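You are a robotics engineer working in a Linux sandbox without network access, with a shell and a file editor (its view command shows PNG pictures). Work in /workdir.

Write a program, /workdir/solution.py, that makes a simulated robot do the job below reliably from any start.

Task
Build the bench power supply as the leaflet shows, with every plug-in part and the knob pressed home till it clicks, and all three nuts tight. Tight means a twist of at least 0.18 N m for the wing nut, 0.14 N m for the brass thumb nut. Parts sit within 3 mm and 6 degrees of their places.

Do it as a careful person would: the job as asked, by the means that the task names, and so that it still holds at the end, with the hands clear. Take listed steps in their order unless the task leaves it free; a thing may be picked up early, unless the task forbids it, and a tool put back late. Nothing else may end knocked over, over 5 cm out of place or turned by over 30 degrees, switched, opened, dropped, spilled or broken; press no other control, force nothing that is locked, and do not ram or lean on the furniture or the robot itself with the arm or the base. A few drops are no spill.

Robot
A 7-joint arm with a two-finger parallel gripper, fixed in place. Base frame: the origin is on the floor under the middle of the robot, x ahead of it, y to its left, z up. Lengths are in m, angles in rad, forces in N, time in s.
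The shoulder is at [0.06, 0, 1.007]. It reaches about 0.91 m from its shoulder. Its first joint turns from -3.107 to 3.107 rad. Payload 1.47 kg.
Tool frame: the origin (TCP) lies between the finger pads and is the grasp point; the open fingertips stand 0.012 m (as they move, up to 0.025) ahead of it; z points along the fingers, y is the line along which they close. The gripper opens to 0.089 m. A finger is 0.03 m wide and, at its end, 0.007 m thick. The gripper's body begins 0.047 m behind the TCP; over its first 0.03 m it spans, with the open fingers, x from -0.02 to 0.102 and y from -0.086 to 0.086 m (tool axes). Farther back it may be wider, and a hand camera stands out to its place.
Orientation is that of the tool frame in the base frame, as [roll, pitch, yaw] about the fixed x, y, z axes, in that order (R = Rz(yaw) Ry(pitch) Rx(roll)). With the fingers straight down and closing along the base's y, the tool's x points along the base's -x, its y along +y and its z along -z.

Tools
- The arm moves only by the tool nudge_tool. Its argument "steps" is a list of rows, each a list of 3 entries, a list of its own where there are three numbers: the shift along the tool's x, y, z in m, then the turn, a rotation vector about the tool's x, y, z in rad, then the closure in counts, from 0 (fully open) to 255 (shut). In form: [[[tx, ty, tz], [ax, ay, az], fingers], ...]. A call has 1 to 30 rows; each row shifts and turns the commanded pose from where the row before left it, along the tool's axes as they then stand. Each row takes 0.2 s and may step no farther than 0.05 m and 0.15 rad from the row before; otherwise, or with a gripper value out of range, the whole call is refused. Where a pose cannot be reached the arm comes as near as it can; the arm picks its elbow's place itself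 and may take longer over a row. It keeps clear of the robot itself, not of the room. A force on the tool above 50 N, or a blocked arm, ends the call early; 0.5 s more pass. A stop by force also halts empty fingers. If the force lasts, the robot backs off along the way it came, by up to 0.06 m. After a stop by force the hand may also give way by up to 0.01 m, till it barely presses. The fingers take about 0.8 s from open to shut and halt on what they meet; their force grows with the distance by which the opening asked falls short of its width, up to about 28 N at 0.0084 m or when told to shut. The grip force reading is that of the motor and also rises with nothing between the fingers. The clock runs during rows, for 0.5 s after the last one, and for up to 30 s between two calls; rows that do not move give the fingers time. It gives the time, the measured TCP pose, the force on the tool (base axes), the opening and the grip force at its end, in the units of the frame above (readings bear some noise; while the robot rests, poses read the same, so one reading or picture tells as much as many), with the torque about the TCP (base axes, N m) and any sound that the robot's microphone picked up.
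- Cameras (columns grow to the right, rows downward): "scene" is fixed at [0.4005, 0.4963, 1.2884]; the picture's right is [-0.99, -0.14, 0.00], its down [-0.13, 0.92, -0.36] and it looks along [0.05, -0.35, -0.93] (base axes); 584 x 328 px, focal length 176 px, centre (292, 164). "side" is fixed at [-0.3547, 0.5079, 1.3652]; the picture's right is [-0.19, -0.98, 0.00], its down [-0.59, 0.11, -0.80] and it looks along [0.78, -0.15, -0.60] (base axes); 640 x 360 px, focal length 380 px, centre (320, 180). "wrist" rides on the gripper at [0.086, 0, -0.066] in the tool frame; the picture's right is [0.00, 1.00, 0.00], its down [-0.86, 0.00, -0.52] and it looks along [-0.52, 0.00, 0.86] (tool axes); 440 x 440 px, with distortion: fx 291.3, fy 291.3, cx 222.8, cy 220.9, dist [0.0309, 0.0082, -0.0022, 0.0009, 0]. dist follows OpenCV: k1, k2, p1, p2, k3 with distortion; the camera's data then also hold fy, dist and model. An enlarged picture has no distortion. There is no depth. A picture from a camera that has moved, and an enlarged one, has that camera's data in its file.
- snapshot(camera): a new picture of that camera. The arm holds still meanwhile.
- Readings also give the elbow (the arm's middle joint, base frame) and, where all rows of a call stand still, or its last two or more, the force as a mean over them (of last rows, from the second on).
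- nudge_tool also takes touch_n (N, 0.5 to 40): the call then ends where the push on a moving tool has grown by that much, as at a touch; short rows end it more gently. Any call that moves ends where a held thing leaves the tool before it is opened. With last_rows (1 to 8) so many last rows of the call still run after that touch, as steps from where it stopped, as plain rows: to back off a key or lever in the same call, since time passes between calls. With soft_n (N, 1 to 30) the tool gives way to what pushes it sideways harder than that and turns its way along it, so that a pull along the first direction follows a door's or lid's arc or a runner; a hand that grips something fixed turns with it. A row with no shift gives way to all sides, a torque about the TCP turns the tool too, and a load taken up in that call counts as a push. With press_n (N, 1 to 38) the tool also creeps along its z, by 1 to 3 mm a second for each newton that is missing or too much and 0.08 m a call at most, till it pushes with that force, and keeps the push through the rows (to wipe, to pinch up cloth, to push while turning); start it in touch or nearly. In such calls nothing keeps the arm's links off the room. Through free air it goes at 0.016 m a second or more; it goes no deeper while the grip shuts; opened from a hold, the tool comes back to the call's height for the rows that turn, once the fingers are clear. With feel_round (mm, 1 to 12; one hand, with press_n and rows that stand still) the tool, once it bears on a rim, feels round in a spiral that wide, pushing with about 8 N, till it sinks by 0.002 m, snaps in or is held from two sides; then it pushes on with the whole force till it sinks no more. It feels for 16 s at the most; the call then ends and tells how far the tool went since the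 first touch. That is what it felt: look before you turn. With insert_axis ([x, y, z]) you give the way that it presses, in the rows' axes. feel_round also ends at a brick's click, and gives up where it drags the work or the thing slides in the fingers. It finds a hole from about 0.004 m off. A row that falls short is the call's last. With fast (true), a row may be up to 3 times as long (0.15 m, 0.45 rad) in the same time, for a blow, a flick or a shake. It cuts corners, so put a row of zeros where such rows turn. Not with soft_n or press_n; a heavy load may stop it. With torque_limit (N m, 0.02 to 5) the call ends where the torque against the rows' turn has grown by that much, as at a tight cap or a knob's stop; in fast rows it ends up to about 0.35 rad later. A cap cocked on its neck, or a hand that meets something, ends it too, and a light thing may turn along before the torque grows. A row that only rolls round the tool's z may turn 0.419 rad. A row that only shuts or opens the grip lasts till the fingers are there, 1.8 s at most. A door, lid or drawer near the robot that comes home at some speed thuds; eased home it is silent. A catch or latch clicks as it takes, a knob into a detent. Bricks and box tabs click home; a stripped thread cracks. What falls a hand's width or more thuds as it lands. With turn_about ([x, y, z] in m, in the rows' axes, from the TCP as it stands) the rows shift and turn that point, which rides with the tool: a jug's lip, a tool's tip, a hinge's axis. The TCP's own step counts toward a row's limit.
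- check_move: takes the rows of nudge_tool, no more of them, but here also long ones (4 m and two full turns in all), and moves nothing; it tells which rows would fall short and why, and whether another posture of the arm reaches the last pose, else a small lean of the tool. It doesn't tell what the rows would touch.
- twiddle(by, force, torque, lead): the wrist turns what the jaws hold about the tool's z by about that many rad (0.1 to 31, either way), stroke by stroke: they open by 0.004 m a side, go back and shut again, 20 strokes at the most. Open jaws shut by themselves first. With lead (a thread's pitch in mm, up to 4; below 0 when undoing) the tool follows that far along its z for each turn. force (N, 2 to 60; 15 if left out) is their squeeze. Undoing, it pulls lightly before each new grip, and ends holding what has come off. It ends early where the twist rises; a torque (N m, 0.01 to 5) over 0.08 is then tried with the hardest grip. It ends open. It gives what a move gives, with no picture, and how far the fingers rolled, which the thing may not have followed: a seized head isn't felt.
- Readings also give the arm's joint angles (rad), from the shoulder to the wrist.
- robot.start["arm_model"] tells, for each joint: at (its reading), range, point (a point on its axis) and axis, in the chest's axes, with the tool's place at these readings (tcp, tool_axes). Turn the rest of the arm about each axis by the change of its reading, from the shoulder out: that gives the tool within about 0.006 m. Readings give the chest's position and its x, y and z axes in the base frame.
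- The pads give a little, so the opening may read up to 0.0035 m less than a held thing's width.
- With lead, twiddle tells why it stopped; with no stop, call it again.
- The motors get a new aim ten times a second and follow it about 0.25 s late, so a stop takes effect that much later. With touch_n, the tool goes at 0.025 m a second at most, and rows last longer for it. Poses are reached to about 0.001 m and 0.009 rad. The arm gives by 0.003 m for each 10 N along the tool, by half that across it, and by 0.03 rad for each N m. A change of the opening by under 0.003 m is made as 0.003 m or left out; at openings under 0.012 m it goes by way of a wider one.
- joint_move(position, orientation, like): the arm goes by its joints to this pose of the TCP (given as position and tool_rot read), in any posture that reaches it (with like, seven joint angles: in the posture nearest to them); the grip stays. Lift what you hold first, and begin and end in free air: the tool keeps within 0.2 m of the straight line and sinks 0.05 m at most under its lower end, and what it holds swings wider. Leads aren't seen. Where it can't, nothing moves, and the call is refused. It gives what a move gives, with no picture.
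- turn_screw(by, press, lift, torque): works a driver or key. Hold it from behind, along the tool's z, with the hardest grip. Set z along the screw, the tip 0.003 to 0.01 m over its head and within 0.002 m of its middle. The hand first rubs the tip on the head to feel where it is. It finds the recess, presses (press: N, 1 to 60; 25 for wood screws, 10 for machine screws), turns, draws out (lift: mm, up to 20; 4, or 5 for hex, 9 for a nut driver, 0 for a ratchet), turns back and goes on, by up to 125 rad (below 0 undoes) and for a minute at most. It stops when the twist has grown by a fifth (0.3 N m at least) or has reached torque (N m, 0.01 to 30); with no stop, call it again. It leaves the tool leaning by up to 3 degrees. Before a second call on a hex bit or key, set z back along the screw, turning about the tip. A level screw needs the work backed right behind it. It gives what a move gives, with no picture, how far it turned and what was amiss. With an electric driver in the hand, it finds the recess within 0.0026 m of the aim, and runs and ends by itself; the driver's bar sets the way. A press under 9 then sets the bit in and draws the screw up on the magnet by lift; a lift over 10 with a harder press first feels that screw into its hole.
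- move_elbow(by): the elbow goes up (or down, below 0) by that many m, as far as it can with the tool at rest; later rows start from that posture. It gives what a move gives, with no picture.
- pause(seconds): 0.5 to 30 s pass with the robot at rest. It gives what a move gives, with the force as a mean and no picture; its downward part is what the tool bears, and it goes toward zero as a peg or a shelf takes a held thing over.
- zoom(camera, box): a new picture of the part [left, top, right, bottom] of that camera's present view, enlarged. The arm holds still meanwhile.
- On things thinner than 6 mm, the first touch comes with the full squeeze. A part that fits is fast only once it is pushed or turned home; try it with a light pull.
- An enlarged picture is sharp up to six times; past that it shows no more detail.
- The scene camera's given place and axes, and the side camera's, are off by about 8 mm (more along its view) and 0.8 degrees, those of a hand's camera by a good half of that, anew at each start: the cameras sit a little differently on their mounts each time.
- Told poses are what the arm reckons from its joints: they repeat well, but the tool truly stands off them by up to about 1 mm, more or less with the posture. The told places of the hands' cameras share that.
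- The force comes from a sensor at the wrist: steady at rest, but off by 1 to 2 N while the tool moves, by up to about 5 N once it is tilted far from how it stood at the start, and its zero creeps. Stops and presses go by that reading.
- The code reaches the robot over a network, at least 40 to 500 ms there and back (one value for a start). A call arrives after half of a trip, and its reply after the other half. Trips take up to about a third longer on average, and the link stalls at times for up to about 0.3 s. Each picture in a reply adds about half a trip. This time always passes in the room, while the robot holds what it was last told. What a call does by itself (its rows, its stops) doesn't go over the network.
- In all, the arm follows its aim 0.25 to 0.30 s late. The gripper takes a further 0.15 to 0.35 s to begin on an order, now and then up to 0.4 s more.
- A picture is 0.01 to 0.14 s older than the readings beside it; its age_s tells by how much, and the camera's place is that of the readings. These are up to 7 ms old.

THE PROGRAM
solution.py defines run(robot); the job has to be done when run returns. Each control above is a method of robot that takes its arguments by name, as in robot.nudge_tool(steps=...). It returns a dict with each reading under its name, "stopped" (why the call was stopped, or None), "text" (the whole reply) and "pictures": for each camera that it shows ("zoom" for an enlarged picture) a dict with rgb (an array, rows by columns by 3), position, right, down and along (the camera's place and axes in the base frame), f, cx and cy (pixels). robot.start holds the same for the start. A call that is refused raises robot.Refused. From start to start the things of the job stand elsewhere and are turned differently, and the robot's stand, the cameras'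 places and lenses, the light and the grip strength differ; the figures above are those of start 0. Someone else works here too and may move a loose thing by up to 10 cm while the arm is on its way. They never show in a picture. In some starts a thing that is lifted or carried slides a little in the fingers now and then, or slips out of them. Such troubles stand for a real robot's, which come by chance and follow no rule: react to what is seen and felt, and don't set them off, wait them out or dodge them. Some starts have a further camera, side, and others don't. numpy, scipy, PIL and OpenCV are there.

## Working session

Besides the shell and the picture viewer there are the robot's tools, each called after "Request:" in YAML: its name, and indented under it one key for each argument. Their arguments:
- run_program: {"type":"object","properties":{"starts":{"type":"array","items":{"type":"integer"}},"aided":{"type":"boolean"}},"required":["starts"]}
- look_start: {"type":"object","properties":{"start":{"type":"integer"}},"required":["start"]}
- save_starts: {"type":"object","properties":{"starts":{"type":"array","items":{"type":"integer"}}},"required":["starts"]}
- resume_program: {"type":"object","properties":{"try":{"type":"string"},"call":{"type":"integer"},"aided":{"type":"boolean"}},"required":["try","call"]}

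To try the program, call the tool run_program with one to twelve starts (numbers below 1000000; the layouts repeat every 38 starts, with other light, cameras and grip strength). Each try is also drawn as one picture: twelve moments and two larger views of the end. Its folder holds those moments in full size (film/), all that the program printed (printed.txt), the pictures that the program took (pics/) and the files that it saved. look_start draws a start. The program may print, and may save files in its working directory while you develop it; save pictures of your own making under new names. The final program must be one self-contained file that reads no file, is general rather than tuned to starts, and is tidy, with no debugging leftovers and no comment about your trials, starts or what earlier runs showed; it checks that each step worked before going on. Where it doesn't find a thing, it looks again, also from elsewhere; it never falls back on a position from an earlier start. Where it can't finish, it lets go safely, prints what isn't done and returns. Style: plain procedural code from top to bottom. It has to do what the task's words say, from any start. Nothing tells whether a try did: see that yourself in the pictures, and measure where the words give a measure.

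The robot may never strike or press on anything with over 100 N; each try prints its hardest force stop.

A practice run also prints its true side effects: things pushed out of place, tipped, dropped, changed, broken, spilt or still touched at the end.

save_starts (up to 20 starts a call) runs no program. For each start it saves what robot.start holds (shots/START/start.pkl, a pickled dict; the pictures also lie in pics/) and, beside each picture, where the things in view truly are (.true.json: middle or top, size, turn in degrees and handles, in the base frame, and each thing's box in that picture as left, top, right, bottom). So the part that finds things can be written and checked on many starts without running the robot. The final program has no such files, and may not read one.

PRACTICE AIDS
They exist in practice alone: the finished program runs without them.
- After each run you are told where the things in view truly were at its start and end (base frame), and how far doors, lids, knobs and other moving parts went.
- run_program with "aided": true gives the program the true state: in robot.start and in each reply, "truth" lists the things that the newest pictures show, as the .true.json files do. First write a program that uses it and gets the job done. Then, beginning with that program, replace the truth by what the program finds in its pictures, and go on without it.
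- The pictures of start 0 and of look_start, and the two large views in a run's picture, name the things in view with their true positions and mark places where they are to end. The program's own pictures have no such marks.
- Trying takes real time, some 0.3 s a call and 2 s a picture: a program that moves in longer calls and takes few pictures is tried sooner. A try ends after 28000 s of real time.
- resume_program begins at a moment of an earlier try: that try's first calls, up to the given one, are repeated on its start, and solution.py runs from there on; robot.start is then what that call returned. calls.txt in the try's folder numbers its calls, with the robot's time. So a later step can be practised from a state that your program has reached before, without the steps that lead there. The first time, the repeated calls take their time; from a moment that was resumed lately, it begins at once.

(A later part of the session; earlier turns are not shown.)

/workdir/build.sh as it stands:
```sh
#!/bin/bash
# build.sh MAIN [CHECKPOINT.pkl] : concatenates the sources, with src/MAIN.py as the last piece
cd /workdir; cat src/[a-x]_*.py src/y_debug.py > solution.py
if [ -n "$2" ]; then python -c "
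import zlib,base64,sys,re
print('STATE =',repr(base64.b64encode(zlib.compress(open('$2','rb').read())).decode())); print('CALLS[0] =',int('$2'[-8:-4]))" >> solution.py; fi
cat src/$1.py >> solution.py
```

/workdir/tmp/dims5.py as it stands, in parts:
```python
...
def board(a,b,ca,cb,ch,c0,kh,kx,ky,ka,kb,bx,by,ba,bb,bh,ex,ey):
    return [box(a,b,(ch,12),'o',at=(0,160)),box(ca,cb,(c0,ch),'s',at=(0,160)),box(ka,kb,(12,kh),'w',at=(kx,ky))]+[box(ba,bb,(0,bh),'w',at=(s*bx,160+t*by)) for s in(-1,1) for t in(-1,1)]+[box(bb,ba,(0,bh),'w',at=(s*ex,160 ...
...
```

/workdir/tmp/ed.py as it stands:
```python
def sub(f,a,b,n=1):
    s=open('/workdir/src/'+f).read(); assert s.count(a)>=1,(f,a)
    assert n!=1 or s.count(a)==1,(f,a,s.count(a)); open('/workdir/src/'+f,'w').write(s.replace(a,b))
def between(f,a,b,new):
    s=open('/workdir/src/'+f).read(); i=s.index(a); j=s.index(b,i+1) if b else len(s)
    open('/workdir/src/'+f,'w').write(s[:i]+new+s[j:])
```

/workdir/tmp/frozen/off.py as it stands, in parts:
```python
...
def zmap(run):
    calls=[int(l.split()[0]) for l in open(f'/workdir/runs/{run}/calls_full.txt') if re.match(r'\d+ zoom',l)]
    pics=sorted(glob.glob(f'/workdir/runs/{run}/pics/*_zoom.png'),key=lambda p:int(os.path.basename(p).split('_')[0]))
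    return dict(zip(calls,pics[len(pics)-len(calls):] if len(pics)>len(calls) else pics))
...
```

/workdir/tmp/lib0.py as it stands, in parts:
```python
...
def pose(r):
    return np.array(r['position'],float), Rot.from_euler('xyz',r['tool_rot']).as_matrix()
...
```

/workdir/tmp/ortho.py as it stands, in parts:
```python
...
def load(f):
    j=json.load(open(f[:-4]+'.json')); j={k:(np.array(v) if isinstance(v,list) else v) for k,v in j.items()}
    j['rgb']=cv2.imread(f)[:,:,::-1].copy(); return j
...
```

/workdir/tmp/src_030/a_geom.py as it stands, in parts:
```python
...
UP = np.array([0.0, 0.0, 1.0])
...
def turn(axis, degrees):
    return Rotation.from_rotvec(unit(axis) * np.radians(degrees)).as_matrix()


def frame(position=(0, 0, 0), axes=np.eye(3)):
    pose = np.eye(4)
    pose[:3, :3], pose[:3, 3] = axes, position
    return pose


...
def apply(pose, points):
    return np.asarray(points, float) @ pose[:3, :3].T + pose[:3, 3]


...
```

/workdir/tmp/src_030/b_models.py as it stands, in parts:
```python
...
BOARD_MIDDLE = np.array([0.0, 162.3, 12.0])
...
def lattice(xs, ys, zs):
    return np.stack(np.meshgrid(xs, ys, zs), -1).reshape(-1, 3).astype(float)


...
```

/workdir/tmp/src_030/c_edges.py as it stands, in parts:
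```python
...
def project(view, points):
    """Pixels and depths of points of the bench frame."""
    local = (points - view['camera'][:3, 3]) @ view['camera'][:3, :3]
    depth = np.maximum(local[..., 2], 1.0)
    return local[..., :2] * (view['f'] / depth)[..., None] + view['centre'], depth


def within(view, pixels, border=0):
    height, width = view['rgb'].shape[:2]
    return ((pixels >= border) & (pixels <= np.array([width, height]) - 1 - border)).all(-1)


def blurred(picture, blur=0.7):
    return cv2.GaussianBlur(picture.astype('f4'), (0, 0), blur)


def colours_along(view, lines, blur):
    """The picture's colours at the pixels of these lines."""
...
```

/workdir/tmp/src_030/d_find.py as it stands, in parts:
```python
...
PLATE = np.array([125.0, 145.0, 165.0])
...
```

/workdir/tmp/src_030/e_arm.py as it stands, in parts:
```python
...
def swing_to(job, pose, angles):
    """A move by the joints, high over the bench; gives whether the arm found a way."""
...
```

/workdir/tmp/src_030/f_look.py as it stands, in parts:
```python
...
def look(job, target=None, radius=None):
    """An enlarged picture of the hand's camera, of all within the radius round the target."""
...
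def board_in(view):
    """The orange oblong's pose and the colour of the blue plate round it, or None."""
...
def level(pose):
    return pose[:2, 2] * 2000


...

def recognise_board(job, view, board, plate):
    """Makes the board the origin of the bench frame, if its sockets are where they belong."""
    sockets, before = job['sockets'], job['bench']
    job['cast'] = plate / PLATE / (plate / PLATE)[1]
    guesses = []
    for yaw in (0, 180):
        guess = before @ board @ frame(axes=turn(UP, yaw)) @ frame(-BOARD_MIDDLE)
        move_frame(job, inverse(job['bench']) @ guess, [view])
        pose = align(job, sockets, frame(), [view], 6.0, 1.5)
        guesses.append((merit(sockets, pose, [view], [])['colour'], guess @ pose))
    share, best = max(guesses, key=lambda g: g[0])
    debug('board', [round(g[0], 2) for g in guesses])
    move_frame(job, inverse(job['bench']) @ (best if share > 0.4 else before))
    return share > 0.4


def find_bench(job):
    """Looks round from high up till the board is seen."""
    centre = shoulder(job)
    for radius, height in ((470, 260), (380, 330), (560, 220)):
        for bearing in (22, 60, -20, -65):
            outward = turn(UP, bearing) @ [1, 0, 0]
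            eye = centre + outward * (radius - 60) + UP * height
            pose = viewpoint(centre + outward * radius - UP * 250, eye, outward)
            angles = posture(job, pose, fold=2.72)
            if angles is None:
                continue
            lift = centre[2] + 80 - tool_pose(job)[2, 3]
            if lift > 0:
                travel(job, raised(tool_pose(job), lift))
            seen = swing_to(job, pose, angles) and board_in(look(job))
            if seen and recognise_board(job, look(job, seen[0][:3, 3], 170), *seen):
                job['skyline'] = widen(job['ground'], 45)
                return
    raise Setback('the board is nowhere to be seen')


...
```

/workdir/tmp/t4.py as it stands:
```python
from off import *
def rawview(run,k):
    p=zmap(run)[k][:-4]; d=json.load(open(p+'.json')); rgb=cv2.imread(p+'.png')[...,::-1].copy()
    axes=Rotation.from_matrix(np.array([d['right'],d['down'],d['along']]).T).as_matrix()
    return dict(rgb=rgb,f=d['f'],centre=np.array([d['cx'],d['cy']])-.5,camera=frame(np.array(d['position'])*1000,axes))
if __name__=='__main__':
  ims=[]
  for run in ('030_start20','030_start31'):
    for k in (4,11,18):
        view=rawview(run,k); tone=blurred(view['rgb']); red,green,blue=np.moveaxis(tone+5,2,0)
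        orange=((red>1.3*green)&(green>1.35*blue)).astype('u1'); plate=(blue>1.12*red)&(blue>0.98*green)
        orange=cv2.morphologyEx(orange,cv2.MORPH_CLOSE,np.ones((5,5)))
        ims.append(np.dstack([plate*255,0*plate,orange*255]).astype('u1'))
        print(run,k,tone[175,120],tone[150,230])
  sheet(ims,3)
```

```bash
cd /workdir/tmp && python - <<'E'
from ed import *
between('f_look.py',"def board_in(view):","def level(pose):",'''def board_in(view):
    """The orange oblong's pose and the colour of the blue plate round it, or None. The camera's
    colour cast is not known yet, so the oblong is sought at several depths of orange."""
    tone = blurred(view['rgb'])
    red, green, blue = np.moveaxis(tone + 5, 2, 0)
    eye, axes = view['camera'][:3, 3], view['camera'][:3, :3]
    for depth in (2.6, 2.1, 3.2, 1.7):
        orange = ((red > depth * blue) & (red > 1.15 * green) & (green > 1.2 * blue)).astype('u1')
        orange = cv2.morphologyEx(orange, cv2.MORPH_CLOSE, np.ones((5, 5)))
        for contour in sorted(cv2.findContours(orange, cv2.RETR_EXTERNAL, cv2.CHAIN_APPROX_NONE)[0],
                              key=cv2.contourArea, reverse=True)[:5]:
            patch = cv2.fillConvexPoly(np.zeros_like(orange), cv2.convexHull(contour), 1)
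            border = cv2.dilate(patch, np.ones((27, 27))) > cv2.dilate(patch, np.ones((11, 11)))
            plate = border & (blue > 0.85 * red)
            if patch.sum() < 2000 or plate.sum() < 0.5 * border.sum() or not within(view, contour, 2).all():
                continue
            rays = np.c_[(contour[:, 0] - view['centre']) / view['f'], np.ones(len(contour))] @ axes.T
            middle, sides, angle = cv2.minAreaRect((1000 * rays[:, :2] / -rays[:, 2:]).astype('f4'))
            if 1.48 < max(sides) / min(sides) < 1.72 and patch.sum() > 0.9 * np.prod(cv2.minAreaRect(contour)[1]):
                place = eye + np.r_[np.array(middle) / 1000, -1] * 1000 * (262 + 164) / sum(sides)
                return frame(place, turn(UP, angle + 90 * (sides[1] > sides[0]))), np.median(tone[plate], 0)
    return None


''')
E
cd .. && ./build.sh z_dev && cd tmp && cat > t5.py <<'E'
from t4 import *
seen=set()
for r in sorted(glob.glob('/workdir/runs/0[23][089]_*'))[::-1]:
    run=r.split('/')[-1]; st=int(run.split('start')[1])
    if run[:3] not in ('028','029','030') or st in seen: continue
    seen.add(st)
    s=pickle.load(open(sorted(glob.glob(r+'/c[0-9]*.pkl'))[0],'rb'))
    if st in (20,31): ks=[4,11,18]; true=None
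    else:
        n=[int(l.split()[0]) for l in open(r+'/log.txt') if ' board ' in l][-1]; ks=[k for k in zmap(run) if k<n][-1:]; true=apply(s['bench'],BOARD_MIDDLE)
    for k in ks:
        v=rawview(run,k); out=[]
        for c in ((1,1,1),(1.14,1,.86),(.86,1,1.14),(1.12,1,1.12),(.88,1,.88),(1.35,1.35,1.35),(.6,.6,.6)):
            f=board_in(dict(v,rgb=np.clip(v['rgb']*np.array(c),0,255).astype('u1')))
            if true is None and f: true=f[0][:3,3]
            out.append('None' if f is None else '%2.0f/%2.0f'%(np.linalg.norm((f[0][:3,3]-true)[:2]),(f[0][:3,3]-true)[2]))
            if c==(1,1,1) and f: cast=f[1]/PLATE/(f[1]/PLATE)[1]
        print(st,k,' '.join(out),cast[[0,2]],s['cast'][[0,2]])
E
python t5.py
```

```text
31 4  0/ 0 None  2/-5  0/ 0  0/ 0  0/-1  0/-1 [1.11 0.9 ] [1. 1.]
31 11  2/ 0 None  5/-7  2/ 0  2/ 1  2/-1  2/-1 [1.11 0.9 ] [1. 1.]
31 18  2/-1 None  1/-5  2/-0  2/-1  2/-1  2/-1 [1.12 0.9 ] [1. 1.]
30 3  3/-7  5/-2  4/-4  3/-7  3/-7  3/-7  4/-3 [0.94 0.9 ] [0.98 0.97]
29 3  1/-12  2/-6  2/-13  2/-12  1/-12  1/-13  1/-12 [1.01 0.93] [1.   0.94]
28 5  4/-7  4/-5  4/-7  4/-7  4/-7  4/-7  4/-7 [0.99 0.98] [0.99 1.01]
27 3  3/-14  5/-8  3/-15  3/-14  3/-14  3/-14  3/-15 [1.03 0.9 ] [1.02 0.91]
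26 3  3/-7  2/ 1  4/-9  3/-6  3/-7  3/-6  4/-8 [1.02 0.93] [1.01 0.94]
25 3  4/-15  3/-8  3/-11  4/-15  4/-15  4/-15  5/-16 [0.98 0.96] [0.97 0.98]
24 5  2/-20  3/-14  3/-17  2/-20  2/-20  2/-20  2/-21 [0.97 0.96] [0.95 0.99]
23 3  9/-12  7/-6 10/-13  9/-12  9/-12 30/-38  9/-12 [0.99 0.95] [0.99 0.98]
22 12  2/-14 None  4/-20  2/-14  2/-14  2/-14  2/-14 [1.08 0.92] [1.07 0.93]
21 3  3/-14  1/-7 220/-320  3/-13 16/-32  3/-13  1/-8 [1.04 0.96] [1.01 1.  ]
20 4  0/ 0 None  0/-1  0/ 0  0/ 0  1/-1  0/-0 [1.1 0.9] [1. 1.]
20 11  2/-0 None  2/-1  2/-0  2/-0  2/-1  2/-1 [1.09 0.91] [1. 1.]
20 18  2/ 1 None  2/-0  2/ 1  2/ 1  2/ 0  2/ 1 [1.09 0.9 ] [1. 1.]
9 5  6/-4  6/-2  6/-5  6/-3  6/-4  6/-4  6/-4 [0.97 0.98] [0.97 1.01]
8 3 13/-6  9/ 0 13/-6 13/-6 13/-6 14/-8 13/-6 [0.96 0.93] [0.95 0.97]
7 6  2/-13  2/-7  2/-14  2/-13  2/-13  3/-15  2/-13 [1.04 0.89] [1.04 0.93]
6 3  6/-18  5/-13  6/-19  6/-18  6/-18  6/-18  6/-19 [1.03 0.94] [1.01 0.95]
4 7  5/-3  5/-2  5/-5  5/-3  5/-3  5/-4  5/-4 [0.99 0.95] [0.98 0.98]
3 3  9/ 7  7/11  9/ 6  9/ 7  9/ 7  9/ 6  9/ 7 [1.01 0.92] [1.   0.93]
19 3  7/-14  4/-7  5/-10  7/-14  7/-14  5/-10  5/-9 [0.97 0.86] [1.   0.95]
15 5  3/-0  4/ 1  3/-2  3/ 0  3/-1  3/ 0  3/-1 [0.91 0.93] [0.9  0.96]
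12 3  3/-1  1/ 5  4/-1  3/-1  3/-1  3/-1  3/-1 [1.02 0.93] [1.02 0.95]
10 5  2/-8  4/-3  1/-9  2/-8  2/-8  2/-9  2/-8 [1.03 0.95] [1.02 0.98]
1 4  3/-17  2/-11  2/-13  2/-13  3/-17  3/-16  2/-12 [1.03 0.92] [1.01 0.94]
0 3  6/-3  5/-1  6/-5  5/-3  6/-3  6/-6  6/-3 [1.03 0.96] [1.02 0.98]
5 5  6/-12  6/-6  7/-13  6/-11  6/-12  6/-11  6/-13 [1.04 0.92] [1.02 0.94]
2 5  2/-9  2/-4  2/-11  2/-9  2/-9  2/-10  2/-10 [1.07 0.94] [1.06 0.96]
18 2  7/-14  7/-8  7/-15  7/-14  7/-14  6/-17  7/-14 [1.07 0.93] [1.05 0.95]
17 5  6/-5  6/ 1  6/-6  6/-4  6/-5  6/-6  6/-5 [1.04 0.96] [1.02 0.99]
16 3  7/-2  6/ 2  8/-3  7/-2  7/-2  7/-0  8/-3 [1.04 0.92] [1.03 0.93]
14 5  4/-11  3/-9  4/-12  5/-15  4/-11  4/-11  4/-11 [1.03 0.94] [1.02 0.95]
13 3  2/-3 None 179/-314  2/-3  2/-3  2/-4  2/-3 [1.07 0.9 ] [1.05 0.91]
11 5  7/ 2  7/ 7  8/ 2  7/ 3  7/ 2  7/ 3  8/ 2 [1.03 0.9 ] [1.04 0.94]
```

```bash
cd /workdir/tmp && python - <<'E'
from ed import *
between('f_look.py',"def board_in(view):","def level(pose):",'''def oblongs_in(view):
    """Poses that the board would have if it were one of the orange oblongs in the view, the nearest
    first. The camera's colour cast is not known yet, so several depths of orange are tried."""
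    red, green, blue = np.moveaxis(blurred(view['rgb']) + 5, 2, 0)
    eye, axes, poses = view['camera'][:3, 3], view['camera'][:3, :3], []
    for depth in (2.6, 2.1, 3.2, 1.7, 3.9):
        orange = ((red > depth * blue) & (red > 1.15 * green) & (green > 1.2 * blue)).astype('u1')
        orange = cv2.morphologyEx(orange, cv2.MORPH_CLOSE, np.ones((5, 5)))
        for contour in cv2.findContours(orange, cv2.RETR_EXTERNAL, cv2.CHAIN_APPROX_NONE)[0]:
            if cv2.contourArea(contour) > 2000 and within(view, contour, 2).all():
                rays = np.c_[(contour[:, 0] - view['centre']) / view['f'], np.ones(len(contour))] @ axes.T
                rim = (1000 * rays[:, :2] / -rays[:, 2:]).astype('f4')
                middle, sides, angle = cv2.minAreaRect(rim)
                place = eye + np.r_[middle, -1000] * (262 + 164) / sum(sides)
                if (1.46 < max(sides) / min(sides) < 1.74 and cv2.contourArea(rim) > 0.7 * np.prod(sides)
                        and all(np.linalg.norm(place - pose[:3, 3]) > 25 for pose in poses)):
                    poses.append(frame(place, turn(UP, angle + 90 * (sides[1] > sides[0]))))
    return sorted(poses, key=lambda pose: -pose[2, 3])


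''')
sub('f_look.py','''def recognise_board(job, view, board, plate):
    """Makes the board the origin of the bench frame, if its sockets are where they belong."""
    sockets, before = job['sockets'], job['bench']
    job['cast'] = plate / PLATE / (plate / PLATE)[1]
    guesses = []
''','''def recognise_board(job, board):
    """Makes the board the origin of the bench frame, if its sockets are where they belong. The plate
    on either side of it tells the camera's colour cast."""
    view, sockets, before, guesses = look(job, board[:3, 3], 170), job['sockets'], job['bench'], []
    beside = lattice(np.r_[-176:-146:3, 149:179:3], np.arange(-80, 81, 4), [-12])
    plate = np.median(colours_along(view, project(view, apply(board, beside))[0][None], 0.7)[0], 0) / PLATE
    job['cast'] = plate / plate[1]
''')
sub('f_look.py','''            seen = swing_to(job, pose, angles) and board_in(look(job))
            if seen and recognise_board(job, look(job, seen[0][:3, 3], 170), *seen):
''','''            if swing_to(job, pose, angles) and any(recognise_board(job, board) for board in oblongs_in(look(job))[:3]):
''')
E
sed -n 1,60p ../src/c_edges.py
```

```text
# ---------------------------------------------------------------- fitting a shape to edges

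def project(view, points):
    """Pixels and depths of points of the bench frame."""
    local = (points - view['camera'][:3, 3]) @ view['camera'][:3, :3]
    depth = np.maximum(local[..., 2], 1.0)
    return local[..., :2] * (view['f'] / depth)[..., None] + view['centre'], depth


def within(view, pixels, border=0):
    height, width = view['rgb'].shape[:2]
    return ((pixels >= border) & (pixels <= np.array([width, height]) - 1 - border)).all(-1)


def blurred(picture, blur=0.7):
    return cv2.GaussianBlur(picture.astype('f4'), (0, 0), blur)


def colours_along(view, lines, blur):
    """The picture's colours at the pixels of these lines."""
    pixels = np.clip(lines, 0, np.array(view['rgb'].shape[1::-1]) - 1).astype('f4')
    (left, top), (right, bottom) = (np.maximum(ends, 0).astype(int)
                                    for ends in (pixels.min((0, 1)) - 5, pixels.max((0, 1)) + 7))
    patch = blurred(view['rgb'][top:bottom, left:right], blur)
    return cv2.remap(patch, pixels - np.array([left, top], 'f4'), None, cv2.INTER_LINEAR,
                     borderMode=cv2.BORDER_REPLICATE)


def outline(shape, pose, view, screens=()):
    """The shape's edge points that the view sees: indices, places in the shape's frame."""
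    rows = shape['edges']
    eye = apply(inverse(pose), view['camera'][:3, 3])
    rays = unit(eye - rows[:, :3])
    first, second, fillet = rows[:, 6:9], rows[:, 9:12], rows[:, 12:13]
    facing_a, facing_b = np.sum(rays * first, 1), np.sum(rays * second, 1)
    bend = np.sum(first * second, 1)
    rim = facing_a * facing_b < 0
    crease = (np.minimum(facing_a, facing_b) > 0.12) & (bend < 0.85)
    end_on = np.abs(np.sum(rays * rows[:, 3:6], 1)) > 0.97
    outward = unit(np.cross(rows[:, 3:6], rays))
    outward *= np.sign(np.sum(outward * (first + second), 1))[:, None]
    outward[~rim] = unit(first + second)[~rim]
    points = rows[:, :3] + rows[:, 14:17] + fillet * (outward - (first + second) / (1 + bend)[:, None])
    seen = np.where((rim | crease) & ~end_on)[0]
    seen = seen[within(view, project(view, apply(pose, points[seen]))[0], 4)]
    seen = seen[~hidden(shape['solids'], rows[seen, :3], eye)]
    seen = seen[~hidden(screens, apply(pose, rows[seen, :3]), view['camera'][:3, 3])]
    return seen, points[seen]


def match_edges(shape, pose, view, reach, screens=()):
    """For each edge point, the nearest clear edge of the picture within reach (mm)."""
    seen, points = outline(shape, pose, view, screens)
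    if len(seen) == 0:
        return None
    pixels, depth = project(view, apply(pose, points))
    ahead = project(view, apply(pose, points + shape['edges'][seen, 3:6]))[0] - pixels
    scale = view['f'] / np.median(depth)
```

```bash
cd /workdir && ./build.sh z_dev && cd tmp && cat > t5.py <<'E'
from t4 import *
seen=set()
for r in sorted(glob.glob('/workdir/runs/0[23][089]_*'))[::-1]:
    run=r.split('/')[-1]; st=int(run.split('start')[1])
    if run[:3] not in ('028','029','030') or st in seen: continue
    seen.add(st)
    s=pickle.load(open(sorted(glob.glob(r+'/c[0-9]*.pkl'))[0],'rb'))
    if st in (20,31): k=k2=4; true=None
    else:
        n=[int(l.split()[0]) for l in open(r+'/log.txt') if ' board ' in l][-1]; k=[k for k in zmap(run) if k<n][-1]; k2=n; true=apply(s['bench'],BOARD_MIDDLE)
    v=rawview(run,k); out=[]
    for c in ((1,1,1),(1.14,1,.86),(.86,1,1.14),(1.12,1,1.12),(.88,1,.88),(1.35,1.35,1.35),(.6,.6,.6)):
        f=oblongs_in(dict(v,rgb=np.clip(v['rgb']*np.array(c),0,255).astype('u1')))
        if true is None and f: true=f[0][:3,3]
        out.append('None' if not f else '%2.0f/%3.0f(%d)'%(np.linalg.norm((f[0][:3,3]-true)[:2]),(f[0][:3,3]-true)[2],len(f)))
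        if c==(1,1,1):
            view=rawview(run,k2); beside = lattice(np.r_[-176:-146:3, 149:179:3], np.arange(-80, 81, 4), [-12])
            plate = np.median(colours_along(view, project(view, apply(f[0], beside))[0][None], 0.7)[0], 0) / PLATE; cast=plate/plate[1]
    print(st,' '.join(out),cast[[0,2]],s['cast'][[0,2]])
E
python t5.py
```

```text
31  0/  0(2)  2/  5(2) 19/-55(1)  0/  0(2)  1/ -6(2)  6/ -3(2)  0/ -0(2) [1.11 0.89] [1. 1.]
30  4/ -3(1) 26/ 50(2)  4/ -4(1)  4/ -3(1)  4/ -3(1)  4/ -3(1)  4/ -3(1) [0.97 0.97] [0.98 0.97]
29  1/-12(1) 11/ 23(2)  2/-13(1)  2/-12(1)  1/-12(1)  2/ -7(1)  1/-12(1) [1.01 0.93] [1.   0.94]
28  4/ -7(1) 20/ 45(2)  4/ -7(1)  4/ -7(1)  4/ -7(1)  4/ -7(1)  4/ -7(1) [0.97 1.  ] [0.99 1.01]
27 22/ 32(2) 23/ 38(2)  3/-15(1) 22/ 32(2)  3/-14(1) 21/ 31(2) 22/ 30(2) [1.02 0.91] [1.02 0.91]
26  3/ -7(1)  2/  1(1)  4/ -9(1)  3/ -6(1)  3/ -7(1)  3/ -6(1)  4/ -8(1) [1.02 0.93] [1.01 0.94]
25  3/ -9(1) 21/ 42(2)  3/-11(1)  3/ -9(1)  3/ -9(1)  3/ -9(1)  3/-10(1) [0.97 0.98] [0.97 0.98]
24  3/-15(1) 14/ 40(2)  3/-17(1)  3/-15(1)  3/-15(1)  3/-15(1)  3/-16(1) [0.96 0.96] [0.95 0.99]
23  7/ -7(1)  7/ -6(1)  8/ -8(1)  7/ -7(1)  7/ -7(1)  8/ -8(1)  7/ -7(1) [1.   0.97] [0.99 0.98]
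22 25/ 42(2) 27/ 47(2)  4/-20(1) 25/ 42(2)  2/-14(1) 18/ 26(2) 20/ 28(2) [1.09 0.92] [1.07 0.93]
21  1/ -8(1) 16/ 32(2)  1/ -9(1)  1/ -7(1)  1/ -7(1)  1/ -7(1)  1/ -8(1) [1.   0.98] [1.01 1.  ]
20  0/  0(2)  1/ 10(2) 11/-39(1)  0/ -2(2) 11/-39(1) 10/-36(1)  1/ -3(2) [1.09 0.9 ] [1. 1.]
9  6/ -4(1) 21/ 48(2)  6/ -5(1)  6/ -3(1)  6/ -4(1)  6/ -4(1)  6/ -4(1) [0.97 1.02] [0.97 1.01]
8 13/ -6(1) 19/ 54(2) 13/ -6(1) 13/ -6(1) 13/ -6(1) 14/ -8(1) 13/ -6(1) [0.95 0.96] [0.95 0.97]
7  2/ -8(1)  9/ 35(2)  2/ -9(1)  4/ 13(2)  2/ -8(1)  1/ -8(1)  2/ -8(1) [1.04 0.92] [1.04 0.93]
6  6/-18(1) 13/ 15(2)  6/-19(1)  6/-18(1)  6/-18(1)  6/-18(1)  6/-19(1) [1.02 0.93] [1.01 0.95]
4  5/ -3(1) 10/ 54(2)  5/ -5(1)  5/ -3(1)  5/ -3(1)  5/ -4(1)  5/ -4(1) [0.98 0.97] [0.98 0.98]
3 15/ 44(2) 16/ 55(2)  9/  6(1) 15/ 45(2)  9/  7(1)  7/ 31(2) 14/ 43(2) [1.01 0.92] [1.   0.93]
19  7/-14(1) 24/ 48(2)  5/-10(1)  7/-14(1)  5/ -9(1)  5/-10(1)  5/ -9(1) [1.   0.95] [1.   0.95]
15  3/ -0(1) 30/ 50(2)  3/ -2(1)  2/ -4(1)  3/ -1(1)  2/ -3(1)  3/ -1(1) [0.9  0.96] [0.9  0.96]
12  3/ -1(1) 16/ 38(2)  4/ -1(1)  3/ -1(1)  3/ -1(1)  3/ -1(1)  3/ -1(1) [1.02 0.95] [1.02 0.95]
10  2/ -8(1) 18/ 38(2)  1/ -9(1)  2/ -8(1)  2/ -8(1)  9/ 16(2)  2/ -8(1) [1.02 0.97] [1.02 0.98]
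1  2/-12(1) 10/ 43(2)  2/-13(1)  2/-13(1)  2/-12(1) None  2/-12(1) [1.01 0.93] [1.01 0.94]
0  6/ -3(1) 21/ 54(2)  6/ -5(1)  5/ -3(1)  6/ -3(1)  6/ -6(1)  6/ -3(1) [1.02 0.97] [1.02 0.98]
5 12/ 14(2) 18/ 39(2)  7/-13(1) 12/ 15(2)  6/-12(1) 16/ 20(2)  6/-13(1) [1.01 0.91] [1.02 0.94]
2 14/ 31(2) 30/ 80(3)  2/-11(1)  7/ 22(2)  2/ -9(1)  2/-10(1)  7/ 23(2) [1.08 0.94] [1.06 0.96]
18  7/-14(1)  7/ 23(2)  7/-11(1)  7/-14(1)  7/-14(1)  6/-11(1)  7/-14(1) [1.06 0.94] [1.05 0.95]
17  6/ -5(1) 19/ 55(2)  6/ -6(1)  6/ -4(1)  6/ -5(1)  6/ -6(1)  6/ -5(1) [1.01 0.98] [1.02 0.99]
16  7/ -2(1)  2/ 34(2)  7/  0(1)  7/ -2(1)  7/ -2(1)  7/ -0(1)  8/ -3(1) [1.03 0.92] [1.03 0.93]
14  4/-11(1)  9/ 47(2)  4/-12(1)  5/-15(1)  4/-11(1)  4/-11(1)  4/-11(1) [1.01 0.94] [1.02 0.95]
13  9/ 42(2) 10/ 48(2)  2/ -4(1)  9/ 43(2)  2/ -3(1)  6/ 32(2)  9/ 42(2) [1.06 0.9 ] [1.05 0.91]
11  7/  2(1)  9/ 48(2)  8/  2(1)  7/  3(1)  7/  2(1)  7/  3(1) 10/ 26(2) [1.03 0.93] [1.04 0.94]
```

```bash
cd /workdir/tmp && python - <<'E'
from ed import *
between('f_look.py',"def oblongs_in(view):","def level(pose):",'''def oblongs_in(view):
    """Poses that the board would have if it were one of the large orange oblongs in the view, the
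    neatest first. The camera's colour cast is not known yet, so several depths of orange are tried."""
    red, green, blue = np.moveaxis(blurred(view['rgb']) + 5, 2, 0)
    eye, axes, found = view['camera'][:3, 3], view['camera'][:3, :3], []
    for depth in (1.7, 2.1, 2.6, 3.2, 3.9):
        orange = ((red > depth * blue) & (red > 1.15 * green) & (green > 1.2 * blue)).astype('u1')
        orange = cv2.morphologyEx(orange, cv2.MORPH_CLOSE, np.ones((5, 5)))
        for contour in cv2.findContours(orange, cv2.RETR_EXTERNAL, cv2.CHAIN_APPROX_NONE)[0]:
            if cv2.contourArea(contour) > 5000 and within(view, contour, 2).all():
                rays = np.c_[(contour[:, 0] - view['centre']) / view['f'], np.ones(len(contour))] @ axes.T
                rim = (1000 * rays[:, :2] / -rays[:, 2:]).astype('f4')
                middle, sides, angle = cv2.minAreaRect(rim)
                place = eye + np.r_[middle, -1000] * (262 + 164) / sum(sides)
                if 1.46 < max(sides) / min(sides) < 1.74:
                    found.append((cv2.contourArea(rim) / np.prod(sides),
                                  frame(place, turn(UP, angle + 90 * (sides[1] > sides[0])))))
    return [pose for fill, pose in sorted(found, key=lambda f: -f[0]) if fill > 0.7]


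''')
E
cd .. && ./build.sh z_dev && cd tmp && python t5.py | cut -c1-80; python - <<'E'
from t4 import *
# all first views of starts 20/31: any false candidates?
for run in ('030_start20','030_start31'):
    for k in zmap(run): print(k,[int(p[2,3]) for p in oblongs_in(rawview(run,k))],end='; ')
E
```

```text
31  0/  0(4)  1/  2(4)  1/ -1(3)  0/  0(4)  0/  0(4)  0/ -1(4)  0/ -1(4) [1.11 0
30  6/  1(2) 13/ 13(4)  4/ -4(1)  6/  1(2)  5/ -1(2)  6/  1(2)  6/  1(2) [0.97 0
29  3/ -2(3)  2/ -6(3)  1/ -9(2)  1/ -6(3)  2/ -4(3)  3/ -3(2)  2/ -3(3) [1.01 0
28  4/ -2(2)  5/ -1(4)  4/ -7(1)  4/ -3(2)  4/ -3(2)  4/ -3(2)  4/ -3(2) [0.97 1
27  5/-10(3)  5/ -8(3)  4/-11(2)  5/ -9(3)  6/ -5(3)  5/ -9(3)  5/-10(3) [1.02 0
26  2/  4(3)  3/  7(3)  2/ -2(2)  2/  4(3)  2/  4(3)  3/  5(3)  2/  4(3) [1.02 0
25  3/ -5(2)  4/ -2(4)  3/-11(1)  3/ -5(2)  3/ -5(2)  3/ -5(2)  3/ -5(2) [0.97 0
24  4/-11(2)  4/ -9(4)  3/-17(1)  4/-11(2)  4/-11(2)  4/-11(2)  4/-11(2) [0.96 0
23  6/ -3(2)  6/ -1(2)  8/ -8(1)  6/ -4(2)  6/ -4(2)  6/ -3(2)  6/ -3(2) [1.   0
22  2/ -8(4)  3/ -6(4)  2/-10(3)  2/ -8(4)  2/ -8(4)  2/ -8(4)  2/ -8(4) [1.09 0
21  2/ -3(2)  1/ -7(4)  1/ -9(1)  2/ -5(2)  2/ -3(2)  2/ -3(2)  2/ -3(2) [1.   0
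20  0/  0(3)  0/  1(3)  0/ -1(2)  0/  0(3)  1/  3(3)  1/  2(2)  0/ -0(3) [1.09 0
9  5/  1(2)  5/  2(4)  6/ -5(1)  5/ -0(2)  5/ -0(2)  5/ -0(2)  5/  0(2) [0.97 1.
8  8/  4(3)  7/  6(4) 10/ -2(2)  8/  4(3)  8/  2(3)  8/  3(3)  8/  4(3) [0.95 0.
7  2/ -8(2)  2/ -7(3)  2/ -9(1)  2/ -8(3)  2/ -4(2)  1/ -8(2)  2/ -8(2) [1.04 0.
6  4/-10(3)  5/-13(3)  5/-15(2)  4/-10(3)  4/-11(3)  4/-10(3)  4/-10(3) [1.02 0.
4  4/  1(2)  5/ -2(3)  5/ -5(1)  4/  0(2)  4/  2(2)  4/  1(2)  4/  1(2) [0.98 0.
3  7/ 10(3)  7/ 11(4)  7/  9(2)  7/ 10(3)  6/ 13(3)  7/ 10(3)  7/ 10(3) [1.01 0.
19  4/ -3(3)  4/ -7(4)  5/-10(1)  4/ -4(3)  4/ -4(2)  4/ -6(2)  4/ -3(2) [1.   0
15  5/  4(2)  6/  5(4)  3/ -2(1)  5/  4(3)  3/ -1(2)  5/  4(3)  5/  3(2) [0.9  0
12  0/  8(3)  1/  5(3)  2/  2(2)  1/  7(3)  0/  8(3)  0/  8(3)  0/  7(3) [1.02 0
10  3/ -4(3)  4/ -3(4)  3/ -5(2)  3/ -4(3)  5/  0(3)  3/ -5(3)  3/ -4(3) [1.02 0
1  1/ -7(2)  1/ -7(4)  2/-13(1)  1/ -8(2)  1/ -8(2) None  1/ -7(2) [1.   0.93] [
0  5/  3(2)  5/  5(3)  6/ -5(1)  5/  1(2)  5/  3(2)  5/ -0(2)  5/  3(2) [1.02 0.
5  6/ -8(3)  6/ -6(3)  6/ -9(2)  6/ -7(3)  6/ -2(3)  6/ -7(3)  6/ -2(3) [1.01 0.
2  2/ -6(3)  2/ -4(4)  2/ -7(2)  2/ -6(3)  3/ -1(3)  3/ -2(3)  2/ -6(3) [1.08 0.
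18  7/  7(3)  7/ -8(3)  7/-11(1)  7/ -9(3)  7/ -3(3)  6/ -6(2)  6/ -3(3) [1.06 0
17  6/  4(3)  6/  1(4)  6/ -2(2)  6/  2(3)  6/  4(3)  6/  4(3)  6/  4(3) [1.01 0
16  6/  1(3)  6/  2(3)  7/  0(1)  6/  1(3)  5/  5(3)  7/ -0(2)  6/  1(3) [1.03 0
14  3/ -6(2)  4/  4(4)  4/-12(1)  3/ -6(3)  3/ -6(2)  3/ -6(2)  3/ -6(2) [1.01 0
13  2/  1(3)  2/  3(3)  2/  0(2)  2/  1(3)  2/  6(3)  2/  1(3)  2/  1(3) [1.06 0
11  7/  6(3)  7/  7(3)  7/  5(2)  7/  6(3)  6/ 10(3)  7/  6(3)  7/  6(3) [1.04 0
2 []; 4 [773, 769, 808]; 6 []; 9 [770, 766, 762]; 11 [774, 769, 764, 824]; 13 []; 16 []; 18 [773, 770, 809]; 20 []; 22 []; 2 []; 4 [772, 768, 764, 818]; 6 []; 9 []; 11 [774, 768, 762, 828]; 13 []; 16 []; 18 [771, 767, 813]; 20 []; 22 []; 
```

```bash
cd /workdir; ls; wc -l src/*.py; cat build.sh; ls tmp | head -80
```

```text
build.sh
pics
runs
shots
solution.py
src
start0
tmp
   157 src/a_geom.py
   307 src/b_models.py
   161 src/c_edges.py
   343 src/d_find.py
   219 src/e_arm.py
   249 src/f_look.py
   250 src/g_plan.py
   247 src/h_hand.py
   229 src/i_mount.py
   125 src/j_job.py
    69 src/y_debug.py
    21 src/z_arm.py
    51 src/z_dev.py
    38 src/z_exp.py
    18 src/z_main.py
    10 src/z_survey.py
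  2494 total
#!/bin/bash
# build.sh MAIN [CHECKPOINT.pkl] : concatenates the sources, with src/MAIN.py as the last piece
cd /workdir; cat src/[a-x]_*.py src/y_debug.py > solution.py
if [ -n "$2" ]; then python -c "
import zlib,base64,sys,re
print('STATE =',repr(base64.b64encode(zlib.compress(open('$2','rb').read())).decode())); print('CALLS[0] =',int('$2'[-8:-4]))" >> solution.py; fi
cat src/$1.py >> solution.py
V0.pkl
a.txt
b.txt
bins.py
bins2.py
c0496.pkl
cal0.npy
cal0_rigid.npy
calib0.py
cc.py
close.py
col1.pkl
col2.pkl
cs.py
dims.py
dims1.py
dims2.py
dims3.py
dims4.py
dims5.py
dims6.py
e1.py
e2.py
e3.py
e4.py
e5.py
ed.py
f_new.pkl
f_old.pkl
frozen
grip.py
grips.py
hs.py
ins.py
lg.sh
lib0.py
m_a.png
m_b.png
m_c.png
mc.py
mc0.txt
mc1.txt
mc_a.txt
mc_b.txt
mont.py
mosaic.py
off.py
old
ortho.py
q1.py
q2.py
q3.py
q4.py
q5.py
q6.py
reg.py
reg_c.txt
reg_s.txt
res.log
runfind.sh
sh.py
sol_old.py
src_023
src_024
src_025
src_026
src_028
src_029
src_030
sv
t.png
t1.py
t10.py
t11.py
t2.png
t2.py
t3.png
t3.py
t4.py
t5.py
```

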